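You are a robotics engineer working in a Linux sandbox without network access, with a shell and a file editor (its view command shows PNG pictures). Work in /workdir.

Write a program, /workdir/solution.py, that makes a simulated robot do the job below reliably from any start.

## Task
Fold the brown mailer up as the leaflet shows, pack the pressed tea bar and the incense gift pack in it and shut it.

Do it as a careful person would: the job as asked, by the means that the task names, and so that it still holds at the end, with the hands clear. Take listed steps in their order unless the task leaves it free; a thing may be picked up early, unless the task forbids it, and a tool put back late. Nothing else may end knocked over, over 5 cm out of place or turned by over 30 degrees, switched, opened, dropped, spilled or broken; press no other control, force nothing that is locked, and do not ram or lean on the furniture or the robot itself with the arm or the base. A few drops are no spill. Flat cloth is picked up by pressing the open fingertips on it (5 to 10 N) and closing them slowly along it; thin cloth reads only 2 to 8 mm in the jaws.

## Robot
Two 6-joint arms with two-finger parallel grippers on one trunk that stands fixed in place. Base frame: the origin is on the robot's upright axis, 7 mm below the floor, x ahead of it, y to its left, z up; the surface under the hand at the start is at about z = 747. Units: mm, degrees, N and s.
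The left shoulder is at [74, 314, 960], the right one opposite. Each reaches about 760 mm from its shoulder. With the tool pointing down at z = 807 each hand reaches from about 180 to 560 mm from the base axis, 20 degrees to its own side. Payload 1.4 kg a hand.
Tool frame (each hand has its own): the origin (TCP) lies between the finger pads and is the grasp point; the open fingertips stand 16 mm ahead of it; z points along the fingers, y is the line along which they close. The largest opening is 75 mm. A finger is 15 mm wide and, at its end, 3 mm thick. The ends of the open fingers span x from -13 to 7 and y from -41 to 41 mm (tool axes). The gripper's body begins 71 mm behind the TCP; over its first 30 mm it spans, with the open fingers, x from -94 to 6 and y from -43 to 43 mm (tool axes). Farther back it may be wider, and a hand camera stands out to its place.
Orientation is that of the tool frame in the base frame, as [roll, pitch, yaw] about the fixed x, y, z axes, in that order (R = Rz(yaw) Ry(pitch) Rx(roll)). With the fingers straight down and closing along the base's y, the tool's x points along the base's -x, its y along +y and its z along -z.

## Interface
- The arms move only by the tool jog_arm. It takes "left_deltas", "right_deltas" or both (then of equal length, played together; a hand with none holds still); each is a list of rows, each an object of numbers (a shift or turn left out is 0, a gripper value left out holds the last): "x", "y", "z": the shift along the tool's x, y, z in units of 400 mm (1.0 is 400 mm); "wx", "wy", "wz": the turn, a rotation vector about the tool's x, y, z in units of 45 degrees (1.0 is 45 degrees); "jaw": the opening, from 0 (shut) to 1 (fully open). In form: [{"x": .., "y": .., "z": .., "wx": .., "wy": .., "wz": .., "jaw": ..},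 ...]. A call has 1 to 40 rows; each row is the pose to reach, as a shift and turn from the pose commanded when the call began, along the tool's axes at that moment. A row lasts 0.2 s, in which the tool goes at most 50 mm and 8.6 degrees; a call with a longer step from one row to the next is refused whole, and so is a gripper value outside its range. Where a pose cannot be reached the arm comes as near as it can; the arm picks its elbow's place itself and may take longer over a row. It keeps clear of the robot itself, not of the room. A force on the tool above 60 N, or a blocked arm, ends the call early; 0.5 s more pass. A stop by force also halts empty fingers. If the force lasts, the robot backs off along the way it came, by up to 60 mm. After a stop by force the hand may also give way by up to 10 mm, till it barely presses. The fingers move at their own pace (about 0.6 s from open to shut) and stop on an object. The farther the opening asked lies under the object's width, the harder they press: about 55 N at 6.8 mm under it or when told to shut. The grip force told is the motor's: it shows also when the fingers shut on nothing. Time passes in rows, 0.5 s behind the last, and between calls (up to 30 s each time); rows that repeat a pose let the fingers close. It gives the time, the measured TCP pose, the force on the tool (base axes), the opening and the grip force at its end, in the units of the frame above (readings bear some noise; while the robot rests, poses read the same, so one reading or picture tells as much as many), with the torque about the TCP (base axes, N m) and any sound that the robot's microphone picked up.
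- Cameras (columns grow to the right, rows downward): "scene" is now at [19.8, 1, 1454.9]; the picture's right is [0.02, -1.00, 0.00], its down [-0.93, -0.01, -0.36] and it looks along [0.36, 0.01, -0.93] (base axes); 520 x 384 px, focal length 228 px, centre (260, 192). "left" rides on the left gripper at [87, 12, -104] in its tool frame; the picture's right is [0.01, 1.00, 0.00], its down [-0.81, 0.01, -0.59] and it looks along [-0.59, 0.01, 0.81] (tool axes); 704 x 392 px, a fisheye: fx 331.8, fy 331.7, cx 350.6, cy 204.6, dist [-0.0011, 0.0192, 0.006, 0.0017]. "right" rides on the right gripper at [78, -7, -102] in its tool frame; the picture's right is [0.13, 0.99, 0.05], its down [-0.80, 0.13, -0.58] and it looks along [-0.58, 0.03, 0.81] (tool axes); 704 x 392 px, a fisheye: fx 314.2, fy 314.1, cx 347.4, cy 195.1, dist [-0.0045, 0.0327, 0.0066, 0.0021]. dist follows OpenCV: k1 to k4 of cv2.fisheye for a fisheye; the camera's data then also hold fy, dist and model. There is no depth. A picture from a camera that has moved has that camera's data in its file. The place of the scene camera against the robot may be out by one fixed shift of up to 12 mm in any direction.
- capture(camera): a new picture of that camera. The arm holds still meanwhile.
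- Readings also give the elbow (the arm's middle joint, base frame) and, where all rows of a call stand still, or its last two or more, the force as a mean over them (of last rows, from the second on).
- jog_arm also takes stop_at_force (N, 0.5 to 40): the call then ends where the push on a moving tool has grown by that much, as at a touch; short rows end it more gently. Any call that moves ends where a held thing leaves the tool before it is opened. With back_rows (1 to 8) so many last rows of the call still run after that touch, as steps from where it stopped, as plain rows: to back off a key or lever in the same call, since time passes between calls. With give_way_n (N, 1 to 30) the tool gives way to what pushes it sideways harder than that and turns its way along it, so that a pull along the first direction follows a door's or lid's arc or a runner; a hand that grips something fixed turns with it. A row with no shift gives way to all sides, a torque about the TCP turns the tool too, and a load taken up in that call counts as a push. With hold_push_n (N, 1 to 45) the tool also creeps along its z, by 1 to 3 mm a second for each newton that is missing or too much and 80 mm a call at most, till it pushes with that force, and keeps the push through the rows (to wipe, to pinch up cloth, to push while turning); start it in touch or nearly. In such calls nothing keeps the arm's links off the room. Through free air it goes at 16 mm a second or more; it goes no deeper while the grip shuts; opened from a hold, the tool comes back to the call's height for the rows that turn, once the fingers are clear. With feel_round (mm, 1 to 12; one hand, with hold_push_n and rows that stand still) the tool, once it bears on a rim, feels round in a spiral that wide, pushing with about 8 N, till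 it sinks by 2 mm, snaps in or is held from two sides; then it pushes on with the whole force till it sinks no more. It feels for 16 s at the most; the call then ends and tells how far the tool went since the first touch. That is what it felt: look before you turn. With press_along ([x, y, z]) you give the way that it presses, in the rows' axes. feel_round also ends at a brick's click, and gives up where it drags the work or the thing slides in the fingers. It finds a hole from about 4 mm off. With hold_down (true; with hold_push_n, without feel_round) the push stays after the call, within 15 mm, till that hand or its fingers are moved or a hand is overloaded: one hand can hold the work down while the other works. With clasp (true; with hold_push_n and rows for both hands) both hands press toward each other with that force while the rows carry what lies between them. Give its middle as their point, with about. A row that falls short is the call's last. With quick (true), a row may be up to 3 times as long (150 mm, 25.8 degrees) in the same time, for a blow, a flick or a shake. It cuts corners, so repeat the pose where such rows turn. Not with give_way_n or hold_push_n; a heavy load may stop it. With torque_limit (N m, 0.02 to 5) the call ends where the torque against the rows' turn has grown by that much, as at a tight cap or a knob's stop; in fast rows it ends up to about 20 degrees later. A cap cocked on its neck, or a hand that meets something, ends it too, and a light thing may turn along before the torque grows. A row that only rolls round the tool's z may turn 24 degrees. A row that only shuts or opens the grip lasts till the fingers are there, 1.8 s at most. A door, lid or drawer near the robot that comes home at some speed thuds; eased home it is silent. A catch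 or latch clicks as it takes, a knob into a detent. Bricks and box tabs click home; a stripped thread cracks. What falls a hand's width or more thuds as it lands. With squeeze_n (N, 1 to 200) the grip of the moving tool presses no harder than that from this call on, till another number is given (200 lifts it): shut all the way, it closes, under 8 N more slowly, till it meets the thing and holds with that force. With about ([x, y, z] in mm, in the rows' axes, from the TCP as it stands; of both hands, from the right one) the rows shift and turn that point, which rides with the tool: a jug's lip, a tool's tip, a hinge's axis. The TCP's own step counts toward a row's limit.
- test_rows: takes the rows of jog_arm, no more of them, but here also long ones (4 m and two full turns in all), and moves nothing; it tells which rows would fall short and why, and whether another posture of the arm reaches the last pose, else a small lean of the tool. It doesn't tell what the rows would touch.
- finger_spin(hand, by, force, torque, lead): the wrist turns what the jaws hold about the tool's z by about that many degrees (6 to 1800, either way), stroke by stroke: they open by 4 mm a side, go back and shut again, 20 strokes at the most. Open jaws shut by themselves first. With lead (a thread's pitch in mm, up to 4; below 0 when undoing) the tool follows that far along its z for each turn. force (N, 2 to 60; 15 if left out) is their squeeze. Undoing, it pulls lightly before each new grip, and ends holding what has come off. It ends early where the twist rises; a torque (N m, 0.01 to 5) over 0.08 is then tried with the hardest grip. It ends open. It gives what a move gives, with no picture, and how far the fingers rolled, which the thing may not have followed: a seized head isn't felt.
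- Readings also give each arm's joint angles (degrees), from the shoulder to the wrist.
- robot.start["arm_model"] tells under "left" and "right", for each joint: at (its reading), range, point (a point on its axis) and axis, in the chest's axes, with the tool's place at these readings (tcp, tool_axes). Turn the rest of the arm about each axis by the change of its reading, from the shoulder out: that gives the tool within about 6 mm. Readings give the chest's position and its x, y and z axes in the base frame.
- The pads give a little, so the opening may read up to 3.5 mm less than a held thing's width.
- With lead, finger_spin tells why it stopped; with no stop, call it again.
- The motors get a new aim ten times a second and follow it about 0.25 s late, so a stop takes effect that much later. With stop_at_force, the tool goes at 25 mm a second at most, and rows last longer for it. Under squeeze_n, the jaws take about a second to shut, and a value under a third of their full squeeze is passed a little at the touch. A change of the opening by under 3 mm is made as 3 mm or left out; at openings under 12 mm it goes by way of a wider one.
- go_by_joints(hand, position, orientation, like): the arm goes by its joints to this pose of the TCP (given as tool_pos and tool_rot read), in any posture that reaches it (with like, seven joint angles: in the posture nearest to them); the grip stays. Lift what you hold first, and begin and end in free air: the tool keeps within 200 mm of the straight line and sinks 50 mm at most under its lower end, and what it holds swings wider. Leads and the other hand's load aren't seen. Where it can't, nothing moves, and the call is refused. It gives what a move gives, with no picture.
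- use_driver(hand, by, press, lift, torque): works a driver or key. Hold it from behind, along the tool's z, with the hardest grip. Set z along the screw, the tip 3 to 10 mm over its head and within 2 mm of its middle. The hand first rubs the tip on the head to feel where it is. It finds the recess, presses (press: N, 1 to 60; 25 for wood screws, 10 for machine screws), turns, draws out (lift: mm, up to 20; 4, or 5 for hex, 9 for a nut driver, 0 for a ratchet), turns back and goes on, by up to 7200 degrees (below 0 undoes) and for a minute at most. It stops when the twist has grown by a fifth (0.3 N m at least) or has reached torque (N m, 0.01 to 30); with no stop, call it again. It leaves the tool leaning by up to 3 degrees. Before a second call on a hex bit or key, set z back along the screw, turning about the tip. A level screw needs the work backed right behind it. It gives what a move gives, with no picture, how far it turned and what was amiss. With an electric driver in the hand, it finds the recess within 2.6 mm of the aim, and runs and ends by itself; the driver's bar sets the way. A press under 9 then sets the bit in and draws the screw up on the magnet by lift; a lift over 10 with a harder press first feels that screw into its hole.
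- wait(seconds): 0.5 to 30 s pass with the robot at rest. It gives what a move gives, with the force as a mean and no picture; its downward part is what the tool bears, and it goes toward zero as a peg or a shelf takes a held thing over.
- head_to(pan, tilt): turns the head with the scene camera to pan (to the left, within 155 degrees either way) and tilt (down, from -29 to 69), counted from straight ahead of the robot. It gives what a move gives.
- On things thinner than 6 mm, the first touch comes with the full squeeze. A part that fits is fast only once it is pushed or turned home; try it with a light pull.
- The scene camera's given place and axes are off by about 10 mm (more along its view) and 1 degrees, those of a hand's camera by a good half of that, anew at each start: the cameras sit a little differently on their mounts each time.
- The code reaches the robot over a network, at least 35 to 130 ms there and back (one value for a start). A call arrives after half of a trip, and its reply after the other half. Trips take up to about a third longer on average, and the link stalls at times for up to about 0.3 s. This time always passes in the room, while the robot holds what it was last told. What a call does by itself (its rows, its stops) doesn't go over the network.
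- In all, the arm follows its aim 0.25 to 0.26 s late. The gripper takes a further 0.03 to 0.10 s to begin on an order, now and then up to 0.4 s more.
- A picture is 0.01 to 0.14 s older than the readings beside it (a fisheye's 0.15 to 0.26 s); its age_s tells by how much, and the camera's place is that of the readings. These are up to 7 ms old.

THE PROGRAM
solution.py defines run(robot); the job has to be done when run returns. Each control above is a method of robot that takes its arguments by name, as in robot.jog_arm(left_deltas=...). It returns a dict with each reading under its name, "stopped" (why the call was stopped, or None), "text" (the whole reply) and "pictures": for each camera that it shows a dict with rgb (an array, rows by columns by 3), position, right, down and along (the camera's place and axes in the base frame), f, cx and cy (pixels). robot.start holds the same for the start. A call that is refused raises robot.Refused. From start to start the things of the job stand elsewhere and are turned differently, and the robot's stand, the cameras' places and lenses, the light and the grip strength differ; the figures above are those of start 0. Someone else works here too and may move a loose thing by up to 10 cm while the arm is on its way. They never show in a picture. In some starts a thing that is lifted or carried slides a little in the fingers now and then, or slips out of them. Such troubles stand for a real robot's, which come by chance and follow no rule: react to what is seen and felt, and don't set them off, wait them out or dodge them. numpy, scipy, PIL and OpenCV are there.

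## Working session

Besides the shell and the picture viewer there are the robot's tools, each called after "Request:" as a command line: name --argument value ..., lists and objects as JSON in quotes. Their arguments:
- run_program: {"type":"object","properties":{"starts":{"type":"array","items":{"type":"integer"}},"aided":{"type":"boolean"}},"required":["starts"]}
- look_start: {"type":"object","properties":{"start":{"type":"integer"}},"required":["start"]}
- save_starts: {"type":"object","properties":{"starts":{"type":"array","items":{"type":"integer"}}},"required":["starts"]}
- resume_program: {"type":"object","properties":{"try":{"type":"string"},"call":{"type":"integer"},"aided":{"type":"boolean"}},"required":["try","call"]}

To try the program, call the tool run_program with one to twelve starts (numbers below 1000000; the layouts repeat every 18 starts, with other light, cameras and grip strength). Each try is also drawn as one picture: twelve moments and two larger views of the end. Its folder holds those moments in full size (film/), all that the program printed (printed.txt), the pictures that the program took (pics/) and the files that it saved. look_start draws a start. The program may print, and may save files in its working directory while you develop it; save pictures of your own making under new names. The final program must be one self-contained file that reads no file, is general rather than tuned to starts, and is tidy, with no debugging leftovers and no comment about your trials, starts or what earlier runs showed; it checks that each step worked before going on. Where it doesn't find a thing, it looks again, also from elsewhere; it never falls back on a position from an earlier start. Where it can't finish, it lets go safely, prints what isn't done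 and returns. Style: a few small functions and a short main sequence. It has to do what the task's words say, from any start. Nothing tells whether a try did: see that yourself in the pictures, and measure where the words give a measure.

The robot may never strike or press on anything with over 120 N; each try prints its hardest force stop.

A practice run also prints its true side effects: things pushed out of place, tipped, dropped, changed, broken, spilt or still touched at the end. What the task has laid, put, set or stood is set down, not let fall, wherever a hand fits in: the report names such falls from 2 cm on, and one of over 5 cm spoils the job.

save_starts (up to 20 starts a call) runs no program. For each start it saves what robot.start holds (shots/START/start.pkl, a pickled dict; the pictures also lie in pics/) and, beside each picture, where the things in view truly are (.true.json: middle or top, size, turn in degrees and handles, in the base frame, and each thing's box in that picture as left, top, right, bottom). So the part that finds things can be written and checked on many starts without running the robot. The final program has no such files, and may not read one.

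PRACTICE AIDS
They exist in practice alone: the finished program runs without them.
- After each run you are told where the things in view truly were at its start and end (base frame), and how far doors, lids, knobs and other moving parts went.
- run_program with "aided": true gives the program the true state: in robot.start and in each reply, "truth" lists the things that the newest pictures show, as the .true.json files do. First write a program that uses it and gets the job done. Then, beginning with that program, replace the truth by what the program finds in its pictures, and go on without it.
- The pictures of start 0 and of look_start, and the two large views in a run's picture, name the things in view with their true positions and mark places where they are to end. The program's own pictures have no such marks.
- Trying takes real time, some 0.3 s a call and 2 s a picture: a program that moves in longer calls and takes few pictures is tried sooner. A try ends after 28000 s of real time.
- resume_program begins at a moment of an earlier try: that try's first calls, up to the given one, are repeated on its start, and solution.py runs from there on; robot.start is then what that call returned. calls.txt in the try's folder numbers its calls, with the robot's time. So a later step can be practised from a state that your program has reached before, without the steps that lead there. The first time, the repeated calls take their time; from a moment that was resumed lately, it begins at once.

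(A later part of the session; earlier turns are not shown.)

```bash
cd /workdir && cat src/6_moves.py
```

```text
# ---------------------------------------------------------------- handling card

TRIES = 4
AWAY = -90  # the mailer's yaw with its lid away from the robot
NIP, PIN = 15.0, 45.0  # the light squeeze that lifts a flap by its edge, and the press beside it
SETTLE = 15.0  # seconds in which a crease that is held takes its set


class Hinge:
    """A crease that lies on the table, and hand poses in the plane in which its flap swings."""

    def __init__(self, box, panel, along=0.0, camera=None, forward=0.0):
        _, crease, way, outline = PANELS[panel]
        self.box, self.way = box, vec(*way, 0)
        self.spindle = np.cross(self.way, Z)
        self.point = vec(*crease, BOARD / 2) + along * abs(self.spindle)
        self.length = ((vec(*outline) - crease) @ way).max()
        camera = self.spindle * np.sign(self.spindle @ box.near) if camera is None else camera
        self.upright = rot(forward * np.cross(Z, camera)) @ axes(-Z, camera)

    def turn(self, angle):
        return rot(angle * self.spindle)

    def tip(self, out, up, lean, gap=0.0, inward=0.0):
        """The outer fingertip so far out from the crease, with the hand leaning outward."""
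        return self.box.hand(self.point + out * self.way + up * Z, self.turn(-lean) @ self.upright,
                             gap, -inward * self.way, self.way)

    def behind(self, angle, radius, force=0.0, lean=48.0, gap=0.0):
        """The outer fingertip pushing on the flap's outer face."""
        turn = self.turn(angle)
        return self.box.hand(self.point + turn @ (radius * self.way - BOARD * Z),
                             self.turn(-lean) @ self.upright, gap, force * turn @ Z, self.way)

    def spanning(self, tilt=0.0, gap=75.0, back=5.0, up=0.0, press=0.0, edge=(0, 0)):
        """One fingertip pressing behind the crease, the other pushing the edge in and up."""
        point = self.point - back * self.way + (BOARD / 2 + up) * Z
        pose = self.box.hand(point, self.turn(tilt - 3.5) @ self.upright, gap, -press * Z, -self.way)
        turn = self.box.axes @ self.turn(tilt)
        return pose.pushing(turn @ (edge[1] * Z - edge[0] * self.way), self.box.at(*point) + gap * turn @ self.way)

    def nipping(self):
        return self.spanning(0, self.length + 10, 8, press=PIN - 4, edge=(2, -4))


def nip_and_tilt(cell, arm, hinge, most):
    """Bend a flat flap up a little: span it, nip it lightly by its edge and tilt the hand.

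    The edge stays on the outer fingertip only while the inner one presses too hard to slide.
    """
    span, wide, back = hinge.spanning, hinge.length, 8
    cell.move({arm: [span(back=67 - wide, up=up) for up in (12, -1)]}, speed=10)
    cell.move({arm: [span(back=67 - wide, press=26, edge=(0, -4)), hinge.nipping()]}, speed=2)
    cell.grip(arm, 0, NIP)
    for tilt, rest in ((8, 0), (15, 5), (most, 30), (most / 2, 0)):
        if arm.read.gap > wide - 12:
            back = arm.read.gap + 1 - wide
            pose = span(tilt, wide + back, back, press=np.interp(tilt, (14, 30), (PIN, 32)),
                        edge=(2.5, min(tilt / 7, 3)))
            cell.move({arm: eased(arm, pose).but(gap=0)}, turn=1.2, rest=rest)
    arm.aim = arm.aim.but(gap=arm.read.gap + 3)
    cell.move({arm: span(most / 2, wide + back + 6, back, press=20)}, speed=5, squeeze_n=200)
    cell.move({arm: [span(most / 2, wide + back + 6, back, up) for up in (0, 6)]}, speed=6)
    cell.move({arm: [span(back=67 - wide, up=up) for up in (15, 75)]}, speed=15, rest=1)


def pry(cell, arm, panel, along, camera, enough):
    """Pry a flap up in strokes; each finds a better hold on the edge than the last, and goes farther."""
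    cell.approach({arm: Hinge(cell.box, panel, along, camera).spanning(back=10, up=75)})
    for _ in range(6):
        hinge, before = Hinge(cell.box, panel, along, camera), max(cell.box.angle[panel], 0)
        if before > enough or room(cell, arm, hinge.nipping()) < -2:
            break
        most = min(18 + 2 * before, 30 + np.clip(arm.margin(hinge.spanning(32)), -6, 2))
        nip_and_tilt(cell, arm, hinge, most)
        cell.glance(arm, {panel: before + most / 3})


def leaning(box, way, lean, forward=0.0):
    """Tool axes with the camera toward the robot and the hand leaning one way and forward."""
    return rot(lean * np.cross(Z, way)) @ rot(forward * np.cross(Z, box.near)) @ axes(-Z, box.near)


def hold(cell, arm, point, tool, force=22.0, coming=80 * Z):
    """Press the card to the table with shut fingertips."""
    box = cell.box
    cell.approach({arm: box.hand(point + coming, tool)})
    cell.move({arm: [box.hand(point + 12 * Z, tool), box.hand(point - Z, tool)]}, speed=12)
    cell.move({arm: eased(arm, box.hand(point, tool, push=-force * Z))})


def let_go(cell, *arms):
    """Stop pressing, lift the hands a little and draw them back, but not toward the robot."""
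    def path(pose):
        back = np.maximum(10 * Z - 100 * pose.R[:, 2], (0, -100, 0))
        return [pose, pose.but(15 * Z), pose.but(back)]
    cell.move({arm: path(arm.aim.but(push=np.zeros(6))) for arm in arms}, speed=15)


def carry(cell, yaw, slack=1.0):
    """Slide the mailer by its front wall to its place for work at this yaw, with new grasps as needed."""
    def grasp(box, along, side, gap=0, up=2):
        slant = 0.42 * gap * cosd(box.angle['front'])
        return box.hand(vec(along, -55 - slant, 18 + up), axes(-Z, side * X), gap)

    def reach(arm, along, side):
        for count, box in enumerate(stages):
            over_lid = box.angle['back'] > 20 and unit(arm.shoulder - box.origin) @ box.axes[:, 1] > -0.2
            if over_lid or room(cell, arm, grasp(box, along, side, 60)) < 4:
                return count - abs(along) / 100
        return len(stages) - abs(along) / 100

    middle, near = (cell.work_place, 20) if yaw == AWAY else (cell.turning_place, 32)
    over = max(65, *(cell.box.on(('inner', side), 224 * side, 0)[2] + 5 for side in (1, -1)))
    for _ in range(7):
        box = cell.box
        turned, away = abs(wrap(yaw - box.angle['base'])), norm(box.placed(middle, yaw).origin - box.origin)
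        if turned < 7 * slack and away < near * slack:
            return
        stages = way_to(box, cell.turning_place, middle, yaw)
        arm, *where = max(itertools.product(cell.arms, (-70, -25, 25, 70), (1, -1)), key=lambda o: reach(*o))
        stages = stages[:math.ceil(reach(arm, *where))]
        say('carry', arm.name, where, len(stages))  #DEV
        if len(stages) < 2:
            break
        with cell.mishaps():
            cell.park(cell.other(arm))
            cell.approach({arm: grasp(box, *where, 70, over)})
            cell.move({arm: [grasp(box, *where, 70, 0), grasp(box, *where, 0, 0)]}, speed=8, rest=3)
            if arm.read.gap > 1:
                cell.move({arm: [grasp(stage, *where) for stage in stages]}, speed=12, turn=4)
                box = cell.box = stages[-1]
            cell.move({arm: [grasp(box, *where, *end) for end in ((0, 0), (60, 0), (60, over))]}, speed=10)
        cell.look()
    raise Trouble('the mailer cannot be brought to the work place')


def way_to(box, turning_place, middle, yaw):
    """The mailer at stages of its way; it makes any large turn at the turning place."""
    start, turn = box.at(*MIDDLE)[:2], wrap(yaw - box.angle['base'])
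    corners = [(*start, yaw - turn), (*middle, yaw)]
    if abs(turn) > 20:
        corners[1:1] = (*turning_place, yaw - turn), (*turning_place, yaw)
    stages = [box]
    for a, b in zip(vec(*corners), corners[1:]):
        count = 2 + int(abs((b - a) / (40, 40, 8)).max())
        stages += [box.placed(stage, stage[2]) for stage in np.linspace(a, b, count)[1:]]
    return stages


def as_told(arm, pose):
    """The pose that is commanded in order to push so."""
    return arm.nominal(arm.motors(arm.links(pose), 0, pose.push)).but(gap=pose.gap)


def strain(arm, pose):
    """How far a pressing arm lags behind its command, as a share of what it may without counting as blocked."""
    order = as_told(arm, pose)
    return max(norm(order.p - pose.p) / 200, *abs(arm.solve(order) - arm.links(pose)) / 25)


def eased(arm, pose):
    """The pose with no harder a push than the arm can give."""
    return pose.but(push=pose.push * min(1.04 / strain(arm, pose), 1))


def room(cell, arm, *poses):
    """How much the poses leave to the arm's limits, the table, the leaflet and the robot's cross beam."""
    orders = [as_told(arm, pose) for pose in poses]
    real, told = (np.vstack([part for pose in each for part in hand_parts(pose)[2:]]) for each in (poses, orders))
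    return min(arm.margin(*poses), 56 - 50 * max(strain(arm, pose) for pose in poses),
               real[:, 2].min() - cell.box.origin[2] - 8,
               min(cell.off_leaflet(arm, pose) for pose in poses) - 4,
               np.maximum(told[:, 0] - 180, abs(told[:, 1]) - 450).min())


def extents(arm, *poses):
    """How far each piece of the arm extends in many directions, as it stands and as it is told."""
    ways = unit(block(*[range(-2, 3)] * 3))
    return np.array([(part @ ways.T).max(0) for pose in poses for each in (pose, as_told(arm, pose))
                     for part in hand_parts(each) + arm_parts(arm, each)[1:]])


def gap_between(one, other):
    return -(one[:, None] + other[:, ::-1]).min(2).max()


def front_options(cell, box):
    """The ways to work on the flat front wall, each with the room that it leaves."""
    for arm, along, side in itertools.product(cell.arms, (-30, 30, -75, 75), (1, -1)):
        hinge = Hinge(box, 'front', along, side * X)
        yield room(cell, arm, hinge.nipping(), hinge.spanning(28)), arm, hinge


def shove(cell):
    """Push the flat blank by an edge, so that its front wall comes within reach and turns sideways."""
    box = cell.box

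    def stroke(point, way, distance):
        arm = cell.left if box.at(*point)[1] > 0 else cell.right
        tool = axes(-Z, box.axes.T @ vec(-0.3, arm.side, 0))
        stages = ((-18, 60, 0), (-18, 0, 0), (-15, 0, 5),
                  (distance - 5, 0, 5), (distance - 8, 2, 0), (distance - 8, 80, 0))
        return arm, *(box.hand(point + on * way + up * Z, tool, push=force * (way / 2 - Z))
                      for on, up, force in stages)

    def worth(point, way, distance):
        lever = np.cross(Z, point - 30 * Y) / 150
        shift = np.linalg.solve(np.eye(3) + np.outer(lever, lever), distance * way)
        after = box.placed(box.at(*MIDDLE + shift), box.angle['base'] + math.degrees(lever @ shift / 150))
        space = min(max(option[0] for option in front_options(cell, after)), 18)
        on_leaflet = np.mean(at_place(cell.table.to_leaflet, after.outline()) < 6)
        awkward = max(3 - room(cell, *stroke(point, way, distance)), 0)
        return space - abs(wrap(after.angle['base'], 180)) / 4 - 300 * on_leaflet - 10 * awkward - distance / 15
    edges = [(vec(side * u, v, 0), vec(side * way[0], way[1], 0)) for side in (1, -1)
             for u, v, way in ((190, 51, -Y), (190, -51, Y), (224, 30, -X), (224, -30, -X), (137, 178, -X))]
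    best = max([(*edge, distance) for edge in edges for distance in (35, 65, 95)], key=lambda option: worth(*option))
    arm, first, *path = stroke(*best)
    say('shove', arm.name, *best, worth(*best))  #DEV
    cell.park(cell.other(arm))
    cell.approach({arm: first})
    cell.move({arm: path}, speed=8)


def pry_front(cell):
    """Bring the front wall within reach, and pry it up."""
    for _ in range(TRIES):
        space, arm, hinge = max(front_options(cell, cell.box), key=lambda option: min(option[0], 20))
        if space > 4:
            break
        shove(cell)
        cell.look()
    else:
        raise Trouble('the front wall is out of reach')
    say('pry', arm.name, hinge.point, hinge.upright[:, 0], space)  #DEV
    cell.park(cell.other(arm))
    pry(cell, arm, 'front', hinge.point[0], hinge.upright[:, 0], 18)


def push_and_hold(cell):
    """The best pair of ways for one hand to push the front wall and the other to hold the base behind it."""
    box, pushes, holds = cell.box, [], {arm: [] for arm in cell.arms}
    for (_, arm, hinge), lean in itertools.product(front_options(cell, box), (0, 8)):
        poses = hinge.tip(66, 75, lean / 2, 75), hinge.tip(62, 0, lean, 72), hinge.tip(-10, 36, lean, 35, 5.5)
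        pushes.append((min(room(cell, arm, *poses), 8) + lean / 8, extents(arm, *poses), arm, hinge, lean))
    for arm, u, way, lean, camera in itertools.product(
            cell.arms, range(-60, 61, 20), (X, X + Y, Y, Y - X, -X), (45, 30), (X, -X, -Y)):
        point, tool = vec(u, 32, BOARD), rot(lean * np.cross(Z, unit(way))) @ axes(-Z, camera)
        pose = box.hand(point, tool, push=-26 * Z)
        space = min(room(cell, arm, pose, box.hand(point + 80 * Z, tool)), 8)
        holds[arm].append((space, extents(arm, pose), point, tool))

    def worth(push, hold):
        return push[0] + hold[0] + min(gap_between(push[1], hold[1]), 20) / 2 - abs(push[3].point - hold[2])[0] / 20
    pairs = [(push, hold) for push in pushes for hold in holds[cell.other(push[2])] if min(push[0], hold[0]) > -5]
    if not pairs:
        raise Trouble('there is no room for both hands')
    push, hold = max(pairs, key=lambda pair: worth(*pair))
    say('push', push[2].name, push[3].point[0], round(push[3].upright[0, 0]), push[4], round(push[0]), 'hold', hold[2][0], hold[3][:, 2], hold[3][:, 0], float(hold[0]), 'gap', round(gap_between(push[1], hold[1])))  #DEV
    return *push[2:], *hold[2:]


def raise_front(cell):
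    """Push the front wall upright while the other hand holds the base."""
    arm, hinge, lean, point, tool = push_and_hold(cell)
    low = 4 - lean / 3
    hold(cell, cell.other(arm), point, tool, 26)
    cell.approach({arm: hinge.tip(66, 75, lean / 2, 75)})
    cell.move({arm: hinge.tip(66, low, lean / 2, 75)}, speed=10)
    stages = (52, low, 66, 4), (44, 14, 45, 4.5), (28, 24, 35, 4), (3, 33, 35, 4.5), (-10, 36, 35, 5.5)
    cell.move({arm: [hinge.tip(out, up, lean, gap, force) for out, up, gap, force in stages]}, speed=5)
    cell.wait(SETTLE)
    cell.move({arm: [hinge.tip(45, up, lean / 2, 60) for up in (35, 90)]}, speed=10)
    cell.withdraw([arm])
    let_go(cell, cell.other(arm))


def sideways_arm(cell, way):
    """The arm on the side to which one of the mailer's directions points."""
    return cell.left if cell.box.axes[1] @ way > 0 else cell.right


def overfold_front(cell):
    """Fold the front wall far past upright, so that it springs back to standing."""
    hinge = Hinge(cell.box, 'front', 25 * cell.box.near[0])
    arm = sideways_arm(cell, hinge.way)
    hold(cell, cell.other(arm), vec(hinge.point[0], 30, BOARD), leaning(cell.box, Y, 50))
    cell.approach({arm: hinge.tip(75, 70, 55)})
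    cell.move({arm: [hinge.tip(70, 28, 55), hinge.behind(50, 42, 0, 55)]}, speed=12)
    cell.follow([{arm: hinge.behind(angle, 46, angle / 22, 55)} for angle in (90, 115, 138)], speed=8)
    cell.wait(SETTLE)
    cell.move({arm: [hinge.behind(110, 46, 3, 55), hinge.behind(80, 46, 0, 55), hinge.tip(90, 80, 55)]}, speed=10)
    let_go(cell, cell.other(arm))


def raise_back(cell):
    """Slide the fingers under the tuck flap and the lid, and push the back wall up from below."""
    arm, along = sideways_arm(cell, Y), 25 * cell.box.near[0]
    if cell.box.angle['back'] < 10:
        pry(cell, arm, 'tuck', along, None, 14)
    box, hinge = cell.box, Hinge(cell.box, 'back', along)
    hold(cell, cell.other(arm), vec(hinge.point[0], -8, BOARD), leaning(box, -Y, 28))
    cell.approach({arm: hinge.tip(228, 70, 48)})
    under = (224, 2, 50), (207, 2, 54), (201, 13, 61), (154, 9, 61)
    rising = ((14, 151, 1, 72), (27, 147, 1.2, 77), (33, 127, 1.5, 80), (37, 103, 1.8, 80), (43, 80, 2.5, 78),
              (52, 66, 3, 76), (70, 50, 3.5, 66), (90, 46, 4, 66))
    cell.move({arm: [hinge.tip(*stage) for stage in under] + [hinge.behind(*stage) for stage in rising]}, speed=8)
    cell.follow([{arm: hinge.behind(115, 46, 6, 66)}], speed=8)
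    cell.wait(SETTLE)
    cell.move({arm: [hinge.behind(90, 46, 3, 66), hinge.behind(50, 50, 0, 68)]}, speed=12)
    let_go(cell, cell.other(arm))


def overfold_back(cell):
    """Press the back wall far over, against a hand on the front wall.

    The mailer tends to ride up between the fingers while its walls lean outward. So the push on the
    back wall begins low, and the other hand forks the front wall's edge and is the first to let go.
    """
    front, back = (Hinge(cell.box, wall, 25 * cell.box.near[0]) for wall in ('front', 'back'))
    arm, helper = sideways_arm(cell, back.way), sideways_arm(cell, front.way)
    cell.move({helper: [front.tip(50, 90, 50, 15), front.tip(40, 72, 50, 15)], arm: back.tip(150, 70, 62)})
    cell.check()

    def pressing(on_back, on_front, force, lean=64, gap=0):
        return {arm: back.behind(*on_back, force, 66), helper: front.behind(*on_front, force, lean, gap)}
    for stage in (((45, 30), (76, 46), 0), ((58, 24), (82, 46), 0), ((64, 23), (96, 45), 2),
                  ((72, 23), (110, 44), 3.5)):
        cell.move(pressing(*stage, 50, 15), speed=6)
    cell.move(pressing((90, 26), (120, 42), 5, 60, 15), speed=6)
    stages = ((105, 37), (123, 40), 6), ((121, 41), (130, 38), 7), ((137, 42), (137, 37), 8)
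    cell.follow([pressing(*stage) for stage in stages], speed=6)
    cell.wait(SETTLE)
    for stage in (((110, 38), (110, 40), 4), ((92, 38), (60, 42), 0), ((92, 47), (25, 45), 0),
                  ((45, 47), (25, 45), 0)):
        cell.move(pressing(*stage), speed=8)


def fold_ear(cell, name, side):
    """Push an ear far round with shut fingertips, so that it springs back to square."""
    box, arm, ear = cell.box, cell.arm_on(side), (name, side)
    end = 1 if name == 'back ear' else -1

    def behind(angle, height, radius=38, off=0):
        folded = box.folded({ear: angle})
        tool = leaning(box, side * X, 45, np.interp(angle, (0, 100), (14, 30) if end > 0 else (0, 12)))
        point, inner = (folded.on(ear, side * (95 + radius), end * (54 + height), z) for z in (0, 1))
        reach = abs((inner - point) @ tool) @ (6, 2.5, 0) + off
        return box.hand(point - reach * (inner - point), tool, push=(inner - point) * angle / 60 * (off == 0))
    rest = box.angle[ear]
    cell.approach({arm: behind(rest, 58, 85, 22)})
    cell.move({arm: behind(rest, 26, off=22)}, speed=12)
    for stage in ((30, 26), (60, 26), (90, 22), (115, 16), (135, 10)):
        cell.move({arm: behind(*stage)}, speed=8)
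    cell.wait(SETTLE)
    cell.move({arm: [behind(110, 8), behind(80, 7, off=3), behind(90, 35, 45, 70)]}, speed=10)
    cell.box = box.folded({ear: 86})


def level_tool(side):
    """Tool axes, from one side of the mailer, in which the fingers' long edges lie level."""
    return axes(vec(-side * sind(47), 0, -cosd(47)), Z)


def across(box, side, v, z, gap, press=0.0):
    """Both fingers lying across the top of one side of the tray."""
    pose = box.hand(vec(side * 78, v, z + 3), level_tool(side), gap)
    return pose.pushing(-press * Z, box.at(side * 95, v, z))


def press_ears(cell, side):
    """Hold the front and back walls upright, and the mailer down, with a finger across each ear."""
    box, arm = cell.box, cell.arm_on(side)

    def on_ears(share, up=0.0, press=0.0):
        folded = box.folded({wall: box.angle[wall] + share * (90 - box.angle[wall]) for wall in ('front', 'back')})
        front = folded.on(('front ear', side), side * 133, -102.4)
        back = folded.on(('back ear', side), side * 133, 102.4)
        return across(box, side, (front[1] + back[1]) / 2 + 1, max(front[2], back[2]) + up,
                      back[1] - front[1] - 3, press)
    cell.approach({arm: on_ears(0, 40).but(box.axes @ X * side * 90)})
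    cell.move({arm: [on_ears(0, 30), on_ears(0, 8)]}, speed=15)
    cell.follow([{arm: on_ears(share, 0, press)} for share, press in ((0, 3), (0.45, 8), (0.9, 14))], speed=3)


def press_home(cell, side):
    """Press on a rolled side wall: its tabs go into their slots, and the mailer is held."""
    box, arm = cell.box, cell.arm_on(side)
    cell.approach({arm: across(box, side, -18, 100, 40).but(box.axes @ X * side * 90)})
    cell.move({arm: [across(box, side, -18, z, 40) for z in (85, 72)]}, speed=15)
    cell.move({arm: [across(box, side, -18, 63, 40, press) for press in (3, 20)]}, speed=3)


def raise_side(cell, side):
    """Hold the tray by its front wall and push a side flap upright.

    To let the fingertips under a flap that lies flat, the tray is tipped. Where the flap's farther
    creases have given way they are the weakest, and it is pushed short of them.
    """
    box, arm, helper = cell.box, cell.arm_on(side), cell.arm_on(-side)
    hinge = Hinge(box, ('outer', side), -10, forward=15)
    tool = rot(np.clip(90 - box.angle['front'], 2.5, 5) * X) @ axes(-Z, -side * X)
    under = [(108, 3, 48)]
    rising = [(15, 108, 1, 52), (35, 98, 1.5, 60), (55, 88, 2, 60), (75, 60, 3, 55), (96, 52, 4, 48)]
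    if box.angle['top', side] + box.angle['inner', side] > 18:
        under.append((50, 9, 60))
        rising[:4] = [(angle, 50, 4, 60) for angle in (15, 35, 55, 75)]

    def grasp(gap, up=0.0, tip=0.0, press=0.0):
        turn, pivot = rot(-side * tip * Y), vec(-98 * side, 0, 0)
        point = box.on('front', -28 * side, -84) + up * Z
        return box.hand(pivot + turn @ (point - pivot), turn @ tool, gap, -press * Z)
    cell.approach({helper: grasp(50, 60), arm: hinge.tip(138, 50, 48)})
    cell.move({helper: [grasp(50), grasp(0)], arm: hinge.tip(136, 3, 48)}, speed=10, rest=3)
    cell.check()
    cell.move({helper: grasp(0, 5, 5)}, turn=2)
    cell.move({arm: [hinge.tip(*stage) for stage in under]}, speed=8)
    cell.move({helper: [grasp(0), grasp(0, press=15)]}, speed=10, turn=2)
    cell.move({arm: [hinge.behind(*stage) for stage in rising]}, speed=12)
    cell.wait(SETTLE / 2)
    cell.move({arm: [hinge.behind(60, 55, 1, 60), hinge.behind(30, 90, 0, 60)]}, speed=12)
    cell.move({helper: [grasp(0), grasp(50), grasp(50, 125)]}, speed=12)


def astride(box, side, inner, outer, push=(0, 0)):
    """One fingertip on either side of a side wall, each at its (u, z); the inner one pushes."""
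    out, down = np.subtract(outer, inner) * (1, -1)
    return box.hand(vec(side * inner[0], -8, inner[1]), leaning(box, side * X, atan2d(down, out), 30),
                    math.hypot(out, down), (side * push[0], 0, push[1]), -side * X)


def roll_side(cell, side, height):
    """Push a raised side flap on over the ears, and bend its inner wall down.

    A low push bends the flap's first crease before its second; a high one is less apt to slide the tray.
    """
    box, arm = cell.box, cell.arm_on(side)
    over = ((188, 86), (230, 26)), ((93, height), (135, height - 60), (-2, 0)), ((66, 88), (114, 42), (-2, -2))
    cell.move({arm: [astride(box, side, *stage) for stage in over]}, speed=10)
    cell.move({arm: astride(box, side, (82, 62), (110, 40), (-2, -10))}, speed=4)
    cell.wait(SETTLE / 2)
    cell.check({('outer', side): 88, ('top', side): 92, ('inner', side): 22})
    for stage in (((58, 62), (102, 38)), ((56, 46), (101, 32)),
                  ((62, 28), (101, 24)), ((72, 19), (101, 19)), ((76, 17), (101, 17))):
        cell.move({arm: astride(box, side, *stage)}, speed=6)


def pinch_side(cell, side):
    """Pinch the two walls together. The hand rocks outward meanwhile, which lifts the tabs over the floor."""
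    box, arm = cell.box, cell.arm_on(side)

    def pinching(lean, z):
        return box.hand(vec(side * 93, -8, z), leaning(box, side * X, lean, 30))
    for _ in range(3):
        cell.move({arm: pinching(12, 22)}, speed=2, turn=2, rest=3)
        cell.move({arm: pinching(0, 20)}, turn=3)
        if 6.5 < arm.read.gap < 10.5:
            return
    raise Trouble('the side wall is not rolled in')


def sink_tabs(cell, side):
    """Rock the pinch inward: the inner fingertip draws the inner wall down, and its tabs into their slots."""
    box, arm, squeeze = cell.box, cell.arm_on(side), 32.0
    low, high = vec(side * 90, -4, 25), vec(side * 100, -24, 60)
    outward = squeeze * side * box.axes @ X

    def rocked(lean, slack=0.0):
        tool = leaning(box, side * X, -lean, 30)
        return box.hand(low, tool, abs((high - low) @ tool[:, 1]) + slack, finger=-side * X)
    for lean in (4, 10, 16, 22):
        pose = rocked(lean).pushing(outward - 12 * Z, box.at(*low)).pushing(-outward, box.at(*high))
        cell.move({arm: pose.but(gap=0)}, turn=1.5, squeeze_n=squeeze)
    snap(cell, 's')  #DEV
    cell.wait(5)
    cell.move({arm: rocked(18, 10).but(-4 * unit(outward))}, speed=2, squeeze_n=200)
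    way_out = (75, 35), (75, 115), (160, 115)
    cell.move({arm: [astride(box, side, (u, z), (u + 42, z)) for u, z in way_out]}, speed=10)


def fold_wing(cell, side):
    """Push a wing round with one finger, and pinch it toward the lid, which the other finger backs."""
    box, arm, wing = cell.box, cell.arm_on(side), ('wing', side)

    def behind(angle, lid, height, radius=37, off=0):
        point, inner = (box.folded({wing: angle, 'lid': lid}).on(wing, side * (87 + radius), 113 + height, z - off)
                        for z in (0, 1))
        push = (inner - point) * (1, angle < 90, 1) * (1 + angle / 50) * (off == 0)
        point = point + vec(4 * side, 3 * (angle < 90), 0)
        return box.hand(point, level_tool(side), max(57 - point[1], 20), push, finger=-Y)
    rest = box.angle[wing], box.angle['lid']
    cell.approach({arm: behind(*rest, 42, 75, 16)})
    cell.move({arm: behind(*rest, 42, off=16)}, speed=12)
    for stage in ((25, 12, 42), (50, 12, 44), (75, 8, 50), (100, 2, 58), (120, 0, 60), (144 + rest[0] / 10, 0, 60)):
        cell.move({arm: behind(*stage)}, speed=6)
    cell.wait(SETTLE)
    snap(cell, 's', arm.name[0])  #DEV
    cell.move({arm: [behind(110, 0, 60), behind(85, 0, 60, off=3), behind(85, 0, 60, off=70)]}, speed=10)


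def hold_ledge(cell):
    """Hold the tray down by the top of its left wall, clear of the lid's way."""
    hold(cell, cell.left, vec(-95, -10, 62), leaning(cell.box, -X, 42), 20, vec(-45, 0, 60))


def fold_tuck(cell):
    """Take the tuck flap by its faces and bend it forward."""
    box, arm = cell.box, cell.right

    def holding(tuck, lid, gap=0, radius=18):
        point = box.folded({'tuck': tuck, 'lid': lid}).on('tuck', 20, 217.6 + radius)
        return box.hand(point, rot((tuck + lid) * X) @ rot(12 * Y) @ axes(-Z, X), gap)
    rest = box.angle['tuck'] + 15, box.angle['lid']
    hold_ledge(cell)
    cell.approach({arm: holding(70, 0, 70, 90)})
    cell.move({arm: [holding(*rest, 70, 70), holding(*rest, 70)]}, speed=12)
    cell.grip(arm, 0)
    for stage in ((50, -5), (75, -10), (98, -14)):
        cell.move({arm: holding(*stage)}, turn=3)
    cell.wait(SETTLE)
    cell.move({arm: [holding(60, -3), holding(60, -3, 50, 20), holding(60, -3, 50, 80)]}, speed=12, turn=4)
    let_go(cell, cell.left)


def shut_lid(cell):
    """Bend the tuck flap under, take it and the lid between the fingers, swing them in, and press.

    The flap is bent no farther than it must be to pass the front wall: its spring keeps the lid shut.
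    """
    box, arm, along = cell.box, cell.right, -15
    hinge = box.on('lid', along, 113)

    def fork(point, finger, lean, gap, inward, onward):
        radial, tool = unit(hinge - point), rot(lean * X) @ rot(22 * Y) @ axes(-Z, X)
        return {arm: box.hand(point - 2 * tool[:, 2], tool, gap,
                              inward * radial + onward * np.cross(radial, X), finger * Y)}

    def on_tuck(tuck, lid, lean, gap, inward=0.0, onward=0.0, radius=36, off=0.0):
        point = box.folded({'tuck': tuck, 'lid': lid}).on('tuck', along, 217.6 + radius, -off)
        return fork(point, -1, lean, gap, inward, onward)

    def on_both(tuck, lid):
        lean = max(min(lid - 25, 32), upright)
        return on_tuck(tuck, lid, lean, 37.5 / cosd(lid - lean), 3.5, 3.2)

    def on_lid(lid, lean, gap, onward):
        return fork(box.folded({'lid': lid}).on('lid', along, 183, 0), 1, lean, gap, 0, onward)
    tuck, lid = box.angle['tuck'], box.angle['lid']
    upright, swing = max(lid - 22, 0), []
    hold_ledge(cell)
    if lid < 66:
        above = on_tuck(tuck, lid, 10 + upright, 50, radius=38, off=30)
        cell.approach({arm: above[arm].but(box.axes @ vec(0, -50, 10))})
        for stage in (above, on_tuck(tuck, lid, 8 + upright, 50, radius=40)):
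            cell.move(stage, speed=12)
        cell.move(on_tuck(75, upright + 12, upright + 4, 50, 2.5, 0.5, 35), speed=5)
        cell.move(on_tuck(95, upright + 15, upright, 50, 4.5, 0.6, 32), speed=5)
        swing = [on_both(108, angle) for angle in np.linspace(upright + 18, 50, 4)]
        swing += [on_both(113, 56), on_both(113, 67)]
    else:
        cell.approach({arm: on_lid(lid, 20, 50, 0)[arm].but(50 * Z)})
    cell.follow(swing + [on_lid(74, 20, 50, 3), on_lid(82, 0, 56, 3)], 22, speed=5, turn=3)
    snap(cell, 's', 'r')  #DEV
    cell.move(on_lid(90, -5, 56, 13), speed=5, turn=3)
    cell.wait(2 * SETTLE)
    let_go(cell, arm)
    let_go(cell, cell.left)
```

```bash
cd /workdir && cp src/6_moves.py tmp/6_moves_fork.py && cp tmp/src_ctx10b/6_moves.py src/6_moves.py && diff -r src tmp/src_ctx10b; cat src/8_job.py; cat dev/t23.py; cat mk
```

```text
# ---------------------------------------------------------------- the job

def get_ready(cell):
    """Find the blank, calibrate on it, and choose where to turn it and where to work on it."""
    cell.note(cell.robot.head_to(pan=0, tilt=HEAD_TILT))
    cell.survey()
    table = cell.table = Table(cell.view(), cell.box)
    central, off_beam = (-abs(GROUND[..., 1]), -24), (2 * GROUND[..., 0], 2 * 384)
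    for_wrists = cv2.erode(table.to_leaflet, np.ones((300 // CELL, 1))), 200
    cell.turning_place = table.place_near((385, 0), central, (table.to_edge, 125), (table.to_leaflet, RADIUS + 20))
    cell.work_place = table.place_near((396, 0), central, (table.to_edge, 85), off_beam, for_wrists) + (MIDDLE[1], 0)
    say('places', cell.turning_place, cell.work_place)  #DEV


def make_room(cell):
    """Move the cartons aside if they lie where the blank or the hands will pass."""
    box, sideways = cell.box, cell.box.placed(cell.turning_place, 180 * round(cell.box.angle['base'] / 180))
    busy = footprint(*way_to(box, cell.turning_place, cell.turning_place, sideways.angle['base']),
                     *way_to(sideways, cell.turning_place, cell.work_place, AWAY))
    for name in (TEA, INCENSE):
        for _ in range(TRIES):
            if at_place(busy, see_good(cell, name).middle) > 110:
                break
            with cell.mishaps():
                put_aside(cell, name, *pick(cell, name), busy)
    cell.park()
    cell.look()


def fold(cell, move, expected, yaw=None, slack=12):
    """Make a move until the creases are seen to stand about as expected."""
    for attempt in range(TRIES + 1):
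        if all(cell.box.angle[name] > angle - slack - 3 * max(attempt - 1, 0) for name, angle in expected.items()):
            return
        if attempt == TRIES:
            raise Trouble('the card does not stay folded')
        if yaw is not None:
            carry(cell, yaw)
        with cell.mishaps():
            move(cell)
        cell.look(expected)


def fold_front_and_back(cell):
    sideways, surveyed = 180 * round(cell.box.angle['base'] / 180), cell.box.origin
    fold(cell, pry_front, {'front': 27})
    fold(cell, raise_front, {'front': 62}, slack=16)
    mark(cell, 'front')  #DEV
    carry(cell, sideways)
    if norm(cell.box.origin - surveyed) > 120:
        cell.survey()
    fold(cell, overfold_front, {'front': 82}, sideways)
    mark(cell, 'side')  #DEV
    fold(cell, raise_back, {'back': 60}, sideways, slack=16)
    fold(cell, overfold_back, {'front': 86, 'back': 79}, sideways, slack=7)
    mark(cell, 'back')  #DEV


def fold_ears(cell, sides=(1, -1)):
    def move(cell):
        if cell.box.angle['outer', -side] > 82:
            press_home(cell, -side)
        else:
            hold(cell, cell.arm_on(-side), vec(-35 * side, -24, BOARD), leaning(cell.box, -side * X, 20, 12))
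        for name in ('back ear', 'front ear'):
            if cell.box.angle[name, side] < 78:
                fold_ear(cell, name, side)
        let_go(cell, cell.arm_on(-side))
    for side in sides:
        fold(cell, move, {('back ear', side): 86, ('front ear', side): 86}, AWAY)


def rolled(side):
    return dict.fromkeys([('outer', side), ('top', side), ('inner', side), 'front', 'back'], 90)


def close_side(cell, side, height):
    """Roll a raised side flap in and press it home, while the other hand holds the other side."""
    box, arm, holder = cell.box, cell.arm_on(side), cell.arm_on(-side)
    first = box.angle['outer', -side] < 82
    cell.approach({arm: Hinge(box, ('outer', side), -10, forward=15).behind(22, 115, 0, 60)})
    (press_ears if first else press_home)(cell, -side)
    cell.glance(arm, {'front': 87, 'back': 84})
    if box.angle['outer', side] < 82:
        roll_side(cell, side, height)
        if first:
            cell.move({holder: holder.aim.but(-Z, gap=26)}, speed=2)
        pinch_side(cell, side)
        sink_tabs(cell, side)
        cell.box = cell.box.folded(rolled(side))
    press_home(cell, side)
    let_go(cell, arm, holder)


def finish_side(cell, side):
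    """Raise a side flap and roll it in, until its tabs are heard to click and it is seen to stand."""
    for attempt in range(TRIES):
        fold(cell, lambda cell: raise_side(cell, side), {('outer', side): 52, ('top', side): 0}, AWAY, slack=20)
        carry(cell, AWAY)
        clicks = cell.clicks
        with cell.mishaps():
            close_side(cell, side, 87 + 3 * attempt)
        cell.look(rolled(side))
        if cell.clicks > clicks and cell.box.angle['outer', side] > 82:
            mark(cell, 'side%d' % side)  #DEV
            return
    raise Trouble('the tabs of a side wall do not go into their slots')


def finish_sides(cell):
    """The hand that holds the left ears for the right side drags them open, so they are folded anew."""
    mark(cell, 'ears')  #DEV
    finish_side(cell, 1)
    cell.box = cell.box.folded({('back ear', -1): 65, ('front ear', -1): 65})
    fold_ears(cell, [-1])
    finish_side(cell, -1)


def pack(cell, name):
    """Lay a carton in the tray, until it is seen there."""
    for _ in range(TRIES + 2):
        carry(cell, AWAY, slack=1.5)
        with cell.mishaps():
            arm, lean = pick(cell, name)
            if lean:
                put_aside(cell, name, arm, lean, footprint(cell.box))
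                continue
            lay_in(cell, name, arm)
        cell.look()
        place = (see_good(cell, name).middle - cell.box.origin) @ cell.box.axes
        say('packed at', place)  #DEV
        if abs(place[0]) < 60 and abs(place[1]) < 45:
            mark(cell, name[:3])  #DEV
            return
    raise Trouble(f'the {name} is not in the mailer')


def fold_wings_and_tuck(cell):
    def wing(cell):
        press_home(cell, -side)
        fold_wing(cell, side)
        let_go(cell, cell.arm_on(-side))
    for side in (1, -1):
        fold(cell, wing, {('wing', side): 89}, AWAY, slack=4.5)
    mark(cell, 'wings')  #DEV
    fold(cell, fold_tuck, {'tuck': 54}, AWAY, slack=20)
    mark(cell, 'tuck')  #DEV


def shut(cell):
    def move(cell):
        if cell.box.angle['lid'] < 35:
            fold_wings_and_tuck(cell)
            carry(cell, AWAY, slack=2)
        shut_lid(cell)
    fold(cell, move, {'lid': 91, 'tuck': 88}, slack=6)


STEPS = (
    ('find the blank', get_ready),
    ('make room for it', make_room),
    ('fold up the front and back walls', fold_front_and_back),
    ('fold in the ears', fold_ears),
    ('roll the side walls over them', finish_sides),
    (f'pack the {TEA}', lambda cell: pack(cell, TEA)),
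    (f'pack the {INCENSE}', lambda cell: pack(cell, INCENSE)),
    ('fold the wings and the tuck flap', fold_wings_and_tuck),
    ('shut the lid', shut),
)


def run(robot):
    cell = Cell(robot)
    for done, (_, step) in enumerate(STEPS):
        try:
            step(cell)
        except (Trouble, robot.Refused) as trouble:
            print(f'Stopped: {trouble}. Not done:', '; '.join(name for name, _ in STEPS[done:]))
            cell.back_off()
            break
    with cell.mishaps():
        cell.park()
def trial(c):
    for a in c.arms: c.anchor(a)
    c.look({'back':55,'tuck':22})
    sideways=0
    global TRIES; TRIES=2
    fold(c, overfold_back, {'front': 86, 'back': 79}, sideways, slack=7)
#!/usr/bin/env python3
# mk final | mk EXP [RUNDIR STATE]
import sys,glob,base64,zlib,pickle,os
os.chdir('/workdir')
s=''.join(open(f).read() for f in sorted(glob.glob('src/*.py')))
open('tmp/core.py','w').write(s)
if sys.argv[1]=='final': s=''.join(l for l in s.splitlines(True) if '#DEV' not in l)
else:
    st=None
    if len(sys.argv)>2:
        d=glob.glob('runs/%s*'%sys.argv[2])[0];b=open(f'{d}/state_{sys.argv[3]}.pkl','rb').read();st=base64.b64encode(zlib.compress(b));print('resume',d[5:],pickle.loads(b)['n'])
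    s+=open('dev/hooks.py').read()+f'STATE = {st}\n'+open(f'dev/{sys.argv[1]}.py').read()
compile(s,'solution.py','exec');open('solution.py','w').write(s)
```

```bash
cd /workdir && cat src/5_cell.py
```

```text
# ---------------------------------------------------------------- seeing and calibrating

CLEAR = 960.0  # a height at which the hands pass over the table
HEAD_TILT = 62
# Where the hands look at the blank from: ahead, to their own side, up; fingers and camera.
SURVEY = (
    (-30, 130, 150, (0.1, -0.3, -1), (-1, 0, 0)),
    (0, 60, 110, (0.3, 0.2, -1), (-0.3, 1, 0)),
    (40, 30, 110, (-0.3, -0.1, -1), (-1, -1, 0)),
    (-40, 150, 80, (0, -1, -1), (-1, 0, 0)),
    (70, 60, 90, (0.2, -0.3, -1), (0, 1, 0)),
    (-110, -20, 80, (-0.5, -0.3, -1), (0, 1, 0)),
    (-20, -60, 80, (0, 0, -1), (-1, 0, 0)),
    (-60, 120, 80, (0.2, 0.4, -1), (-1, -1.5, 0)),
)


class Cell(Rig):
    """The robot with what it knows of the table and the mailer."""

    def __init__(self, robot):
        super().__init__(robot)
        self.box, self.head, self.table = Mailer((400, 0, 740), 0), None, None
        self.turning_place = self.work_place = None

    def arm_on(self, side):
        """The arm on the mailer's right (1) or left (-1), with its lid away from the robot."""
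        return self.right if side > 0 else self.left

    def other(self, arm):
        return self.left if arm is self.right else self.right

    def view(self, arm=None):
        """A new picture from a hand, or from the head."""
        name = arm.name if arm else 'scene'
        view = View(self.robot.capture(camera=name)['pictures'][name])
        if arm is None:
            view.eye, view.axes, view.tones = self.head or (view.eye, view.axes, None)
            view.pivot, view.doubt = vec(380, 0, 740), vec(0.7, 0.7, 0.7, 0.3, 0.3, 0.1)
            view.hide(block((0, 172), (-420, 420), (830, 892)))
        elif arm.mount:
            self.place_view(view, arm, arm.pose)
        else:
            return view
        if self.table:
            view.on_table = cv2.fillPoly(0 * view.on_table, [view.project(self.table.outline).astype(np.int32)], 1)
        for other in self.arms:
            parts = hand_parts(other.pose) + arm_parts(other, other.pose)
            for part in parts[:3] if other is arm else parts:
                view.hide(part)
        return view

    @staticmethod
    def place_view(view, arm, pose):
        view.eye, view.axes = pose.p + pose.R @ arm.mount[0], pose.R @ arm.mount[1]
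        view.pivot, view.doubt = pose.p, vec(1.5, 1.5, 1.0, 0.3, 0.3, 0.3)

    def rest_pose(self, arm):
        return Pose(vec(250, 400 * arm.side, CLEAR), DOWN)

    def park(self, *arms):
        """Take hands straight up and then out to their sides."""
        arms = arms or self.arms
        self.move({arm: arm.aim.but(Z * max(CLEAR - 60 - arm.aim.p[2], 0)) for arm in arms})
        self.swing({arm: self.rest_pose(arm) for arm in arms}, rest=1)

    @contextmanager
    def mishaps(self):
        """Where something goes wrong within, give the move up and back off."""
        try:
            yield
        except (Trouble, self.robot.Refused) as mishap:
            say('MISHAP', mishap)  #DEV
            print('Backing off:', mishap)
            self.back_off()

    def back_off(self):
        """Set down what is carried, let go and draw both hands back along their fingers."""
        for arm in self.arms:
            try:
                if arm.aim.gap == 0 and arm.read.gap > 25 and arm.aim.p[2] > self.box.origin[2] + 25:
                    self.withdraw([arm])
                    self.move({arm: arm.aim.but((self.box.origin + 9 - arm.aim.p) * Z)}, speed=10)
                pose = arm.aim.but(push=np.zeros(6), gap=min(arm.read.gap + 8, 75))
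                away = 70 * (pose.p[2] < CLEAR - 40) * unit(Z - 2 * pose.R[:, 2])
                self.move({arm: pose.but(Z)}, rest=4)
                self.move({arm: pose.but(away + Z)}, speed=12, squeeze_n=200)
            except (Trouble, self.robot.Refused):
                self.anchor(arm)

    def off_leaflet(self, arm, pose):
        """How far a hand and its wrist stay from the leaflet, which leans back."""
        points = np.vstack(hand_parts(pose) + arm_parts(arm, pose)[2:])
        return at_place(self.table.to_leaflet, points - 0.3 * (points - self.box.origin)[:, 2:] * X).min()

    def aside(self, arm, pose):
        """Much the same pose out at the arm's own side of the mailer, where it can turn freely."""
        _, y, z = pose.p - self.box.origin
        if arm.side * y > 160:
            return pose
        for back in range(0, 100, 20):
            q = arm.nearest(pose.but(vec(-back, 200 * arm.side - y, max(80 - z, 0))))
            outside = arm.true_pose(q.clip(LIMITS[0] + 5, LIMITS[1] - 5), 0).but(gap=pose.gap)
            if self.off_leaflet(arm, outside) > 25:
                break
        return outside

    def withdraw(self, arms):
        poses = {arm: self.aside(arm, arm.aim) for arm in arms}
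        if any(pose is not arm.aim for arm, pose in poses.items()):
            self.move(poses)

    def approach(self, goals):
        """Bring hands in from their sides."""
        self.withdraw(goals)
        self.swing({arm: self.aside(arm, goal) for arm, goal in goals.items()})
        if any(goal is not arm.aim for arm, goal in goals.items()):
            self.move(goals)
        self.check()

    def check(self, folds=()):
        """Make sure that the mailer still lies as last seen, but for these folds."""
        if missing(self.view(), self.box.folded(folds)) > 1800:
            raise Trouble('the mailer has moved')

    def glance(self, arm, folds):
        """Follow a small shift of the mailer, from where the hands are."""
        box = self.box.folded(folds)
        count, _ = fit(box, [self.view(), self.view(arm)], doubts(8, 2, dict.fromkeys(folds, 6), 3))
        say('  glance', count, box.origin - self.box.origin, box.angle['base'], *[(sn(n), round(box.angle[n]), round(SPY.A.get(n, -99))) for n in folds])  #DEV
        if count > 120:
            self.box = box

    def lookout(self, arm, ahead, aside, up):
        """A pose from which a hand sees the mailer from its own side."""
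        x, y, z = self.box.at(0, 20, up) + aside * arm.side * Y
        far_out = max(abs(y) - 360, 0)
        return Pose(vec(np.clip(x, 330, 440) + ahead - far_out / 2, y, z),
                    rot(-15 * arm.side * X) @ axes(-Z, vec(-far_out, 400 * arm.side, 0)))

    def look(self, expected=()):
        """See where the mailer lies and how it is folded, from other places where that fails."""
        self.withdraw(self.arms)
        for ahead, aside, up, turns in ((10, 280, 150, 40), (-50, 310, 210, 180), (40, 340, 180, 180)):
            self.swing({arm: self.lookout(arm, ahead, aside, up) for arm in self.arms}, rest=2)
            views = [self.view(), *map(self.view, self.arms)]
            seen = estimate(views, self.box, dict(expected), range(-turns, turns + 1, 4))
            if seen:
                self.box = seen
                return
        raise Trouble('the mailer cannot be made out')

    def find_blank(self):
        """Find the blank with the head, turning it where that fails. Gives how far it has moved."""
        for pan in (None, -25, 25):
            if pan:
                self.note(self.robot.head_to(pan=pan, tilt=HEAD_TILT))
                self.head = None
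            view, before = self.view(), self.box.outline()
            score, found = search_place(view, self.box, range(-180, 180, 4))
            if score > 0.42:
                fit(found, [view], doubts(20, 5, height=0 if self.head else 15))
                self.box = found
                return norm(view.project(before) - view.project(found.outline())).max() * 800 / view.lens['f']
        raise Trouble('the blank is not in sight')

    def survey(self):
        """Look at the blank from several poses, and learn the arms' and cameras' errors around it."""
        self.park()
        self.find_blank()
        shots, middle = [], self.box.at(0, 30, 30 * sind(self.box.angle['front']))
        for arm in self.arms:
            for ahead, aside, up, fingers, camera in SURVEY:
                flip = vec(1, arm.side, 1)
                place = vec(np.clip(middle[0] + ahead, 290, 460), middle[1] + aside * arm.side, middle[2] + up)
                pose = Pose(place, axes(flip * fingers, flip * camera))
                while arm.margin(pose) < 5 and pose.p[1] * arm.side < 250:
                    pose = pose.but(15 * arm.side * Y)
                if arm.margin(pose) >= 5:
                    self.swing({arm: pose}, rest=2)
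                    shots.append((arm, self.view(arm), arm.read, arm.way, arm.pose))
            self.park(arm)
        if self.find_blank() > 12:
            return self.survey()
        for arm in self.arms:
            if not arm.mount:
                self.learn_mount(arm, [shot for shot in shots if shot[0] is arm])
        sightings = []
        for arm, view, read, way, pose in shots:
            self.place_view(view, arm, pose)
            for part in hand_parts(pose)[:3]:
                view.hide(part)
            view.pivot, view.doubt = view.eye, vec(12, 12, 10, 3, 3, 3)
            if fit(self.box, [view], doubts(), (60, 45, 30, 20, 12, 8, 5, 3, 3))[0] > 70:
                tool = view.axes @ arm.mount[1].T
                tip = view.eye - tool @ arm.mount[0] - self.box.origin
                sightings.append((arm, arm.solve(read), way, Pose(tip @ self.box.axes, self.box.axes.T @ tool)))
        if any(sum(arm is seer for seer, *_ in sightings) < 2 for arm in self.arms):
            raise Trouble('the hands cannot make the blank out')
        self.calibrate(sightings)

    @staticmethod
    def learn_mount(arm, shots):
        _, first, read, _, _ = shots[0]
        view = View(first.lens | {'rgb': np.mean([shot[1].rgb for shot in shots], 0)})
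        view.eye, view.axes = (view.eye - read.p) @ read.R, read.R.T @ view.axes
        arm.mount = find_mount(view, read.gap)

    def calibrate(self, sightings):
        """Fit the arms' errors and the blank's place to the sightings, and the head's camera to the blank."""
        def unpack(unknowns):
            errors = dict(zip(self.arms, unknowns[4:].reshape(2, -1) * ARM_DOUBT))
            return Mailer(unknowns[:3], 0).folded(self.box.angle | {'base': unknowns[3]}), errors

        def misses(unknowns):
            (blank, errors), result = unpack(unknowns), [unknowns[4:]]
            for arm, q, way, seen in sightings:
                pose, seen = arm.true_pose(q, way, errors=errors[arm]), blank.hand(seen.p, seen.R)
                result += [(pose.p - seen.p + 25 * (pose.R - seen.R)[:, 2]) / vec(1.6, 1.6, 0.8),
                           turn_of(pose.R @ seen.R.T) / 0.35]
            return np.concatenate(result)
        start = np.r_[self.box.origin, self.box.angle['base'], np.zeros(2 * len(ARM_DOUBT))]
        unknowns = least_squares(misses, start, loss='soft_l1', f_scale=2.5, x_scale='jac', max_nfev=12).x
        self.misses = misses(unknowns)  #DEV
        self.box, errors = unpack(unknowns)
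        for arm in self.arms:
            arm.errors = errors[arm]
            arm.aim = arm.pose.but(gap=arm.aim.gap)
        self.head = None
        view = self.view()
        view.pivot, view.doubt = view.eye, vec(10, 10, 14, 1, 1, 1)
        fit(self.box, [view], doubts(), (45, 30, 20, 12, 6, 4, 3))
        self.head = view.eye, view.axes, view.tones
        say('calibrated', len(sightings), np.sqrt((self.misses[22:].reshape(-1, 6) ** 2).mean(0)), self.left.errors, self.right.errors)  #DEV
```

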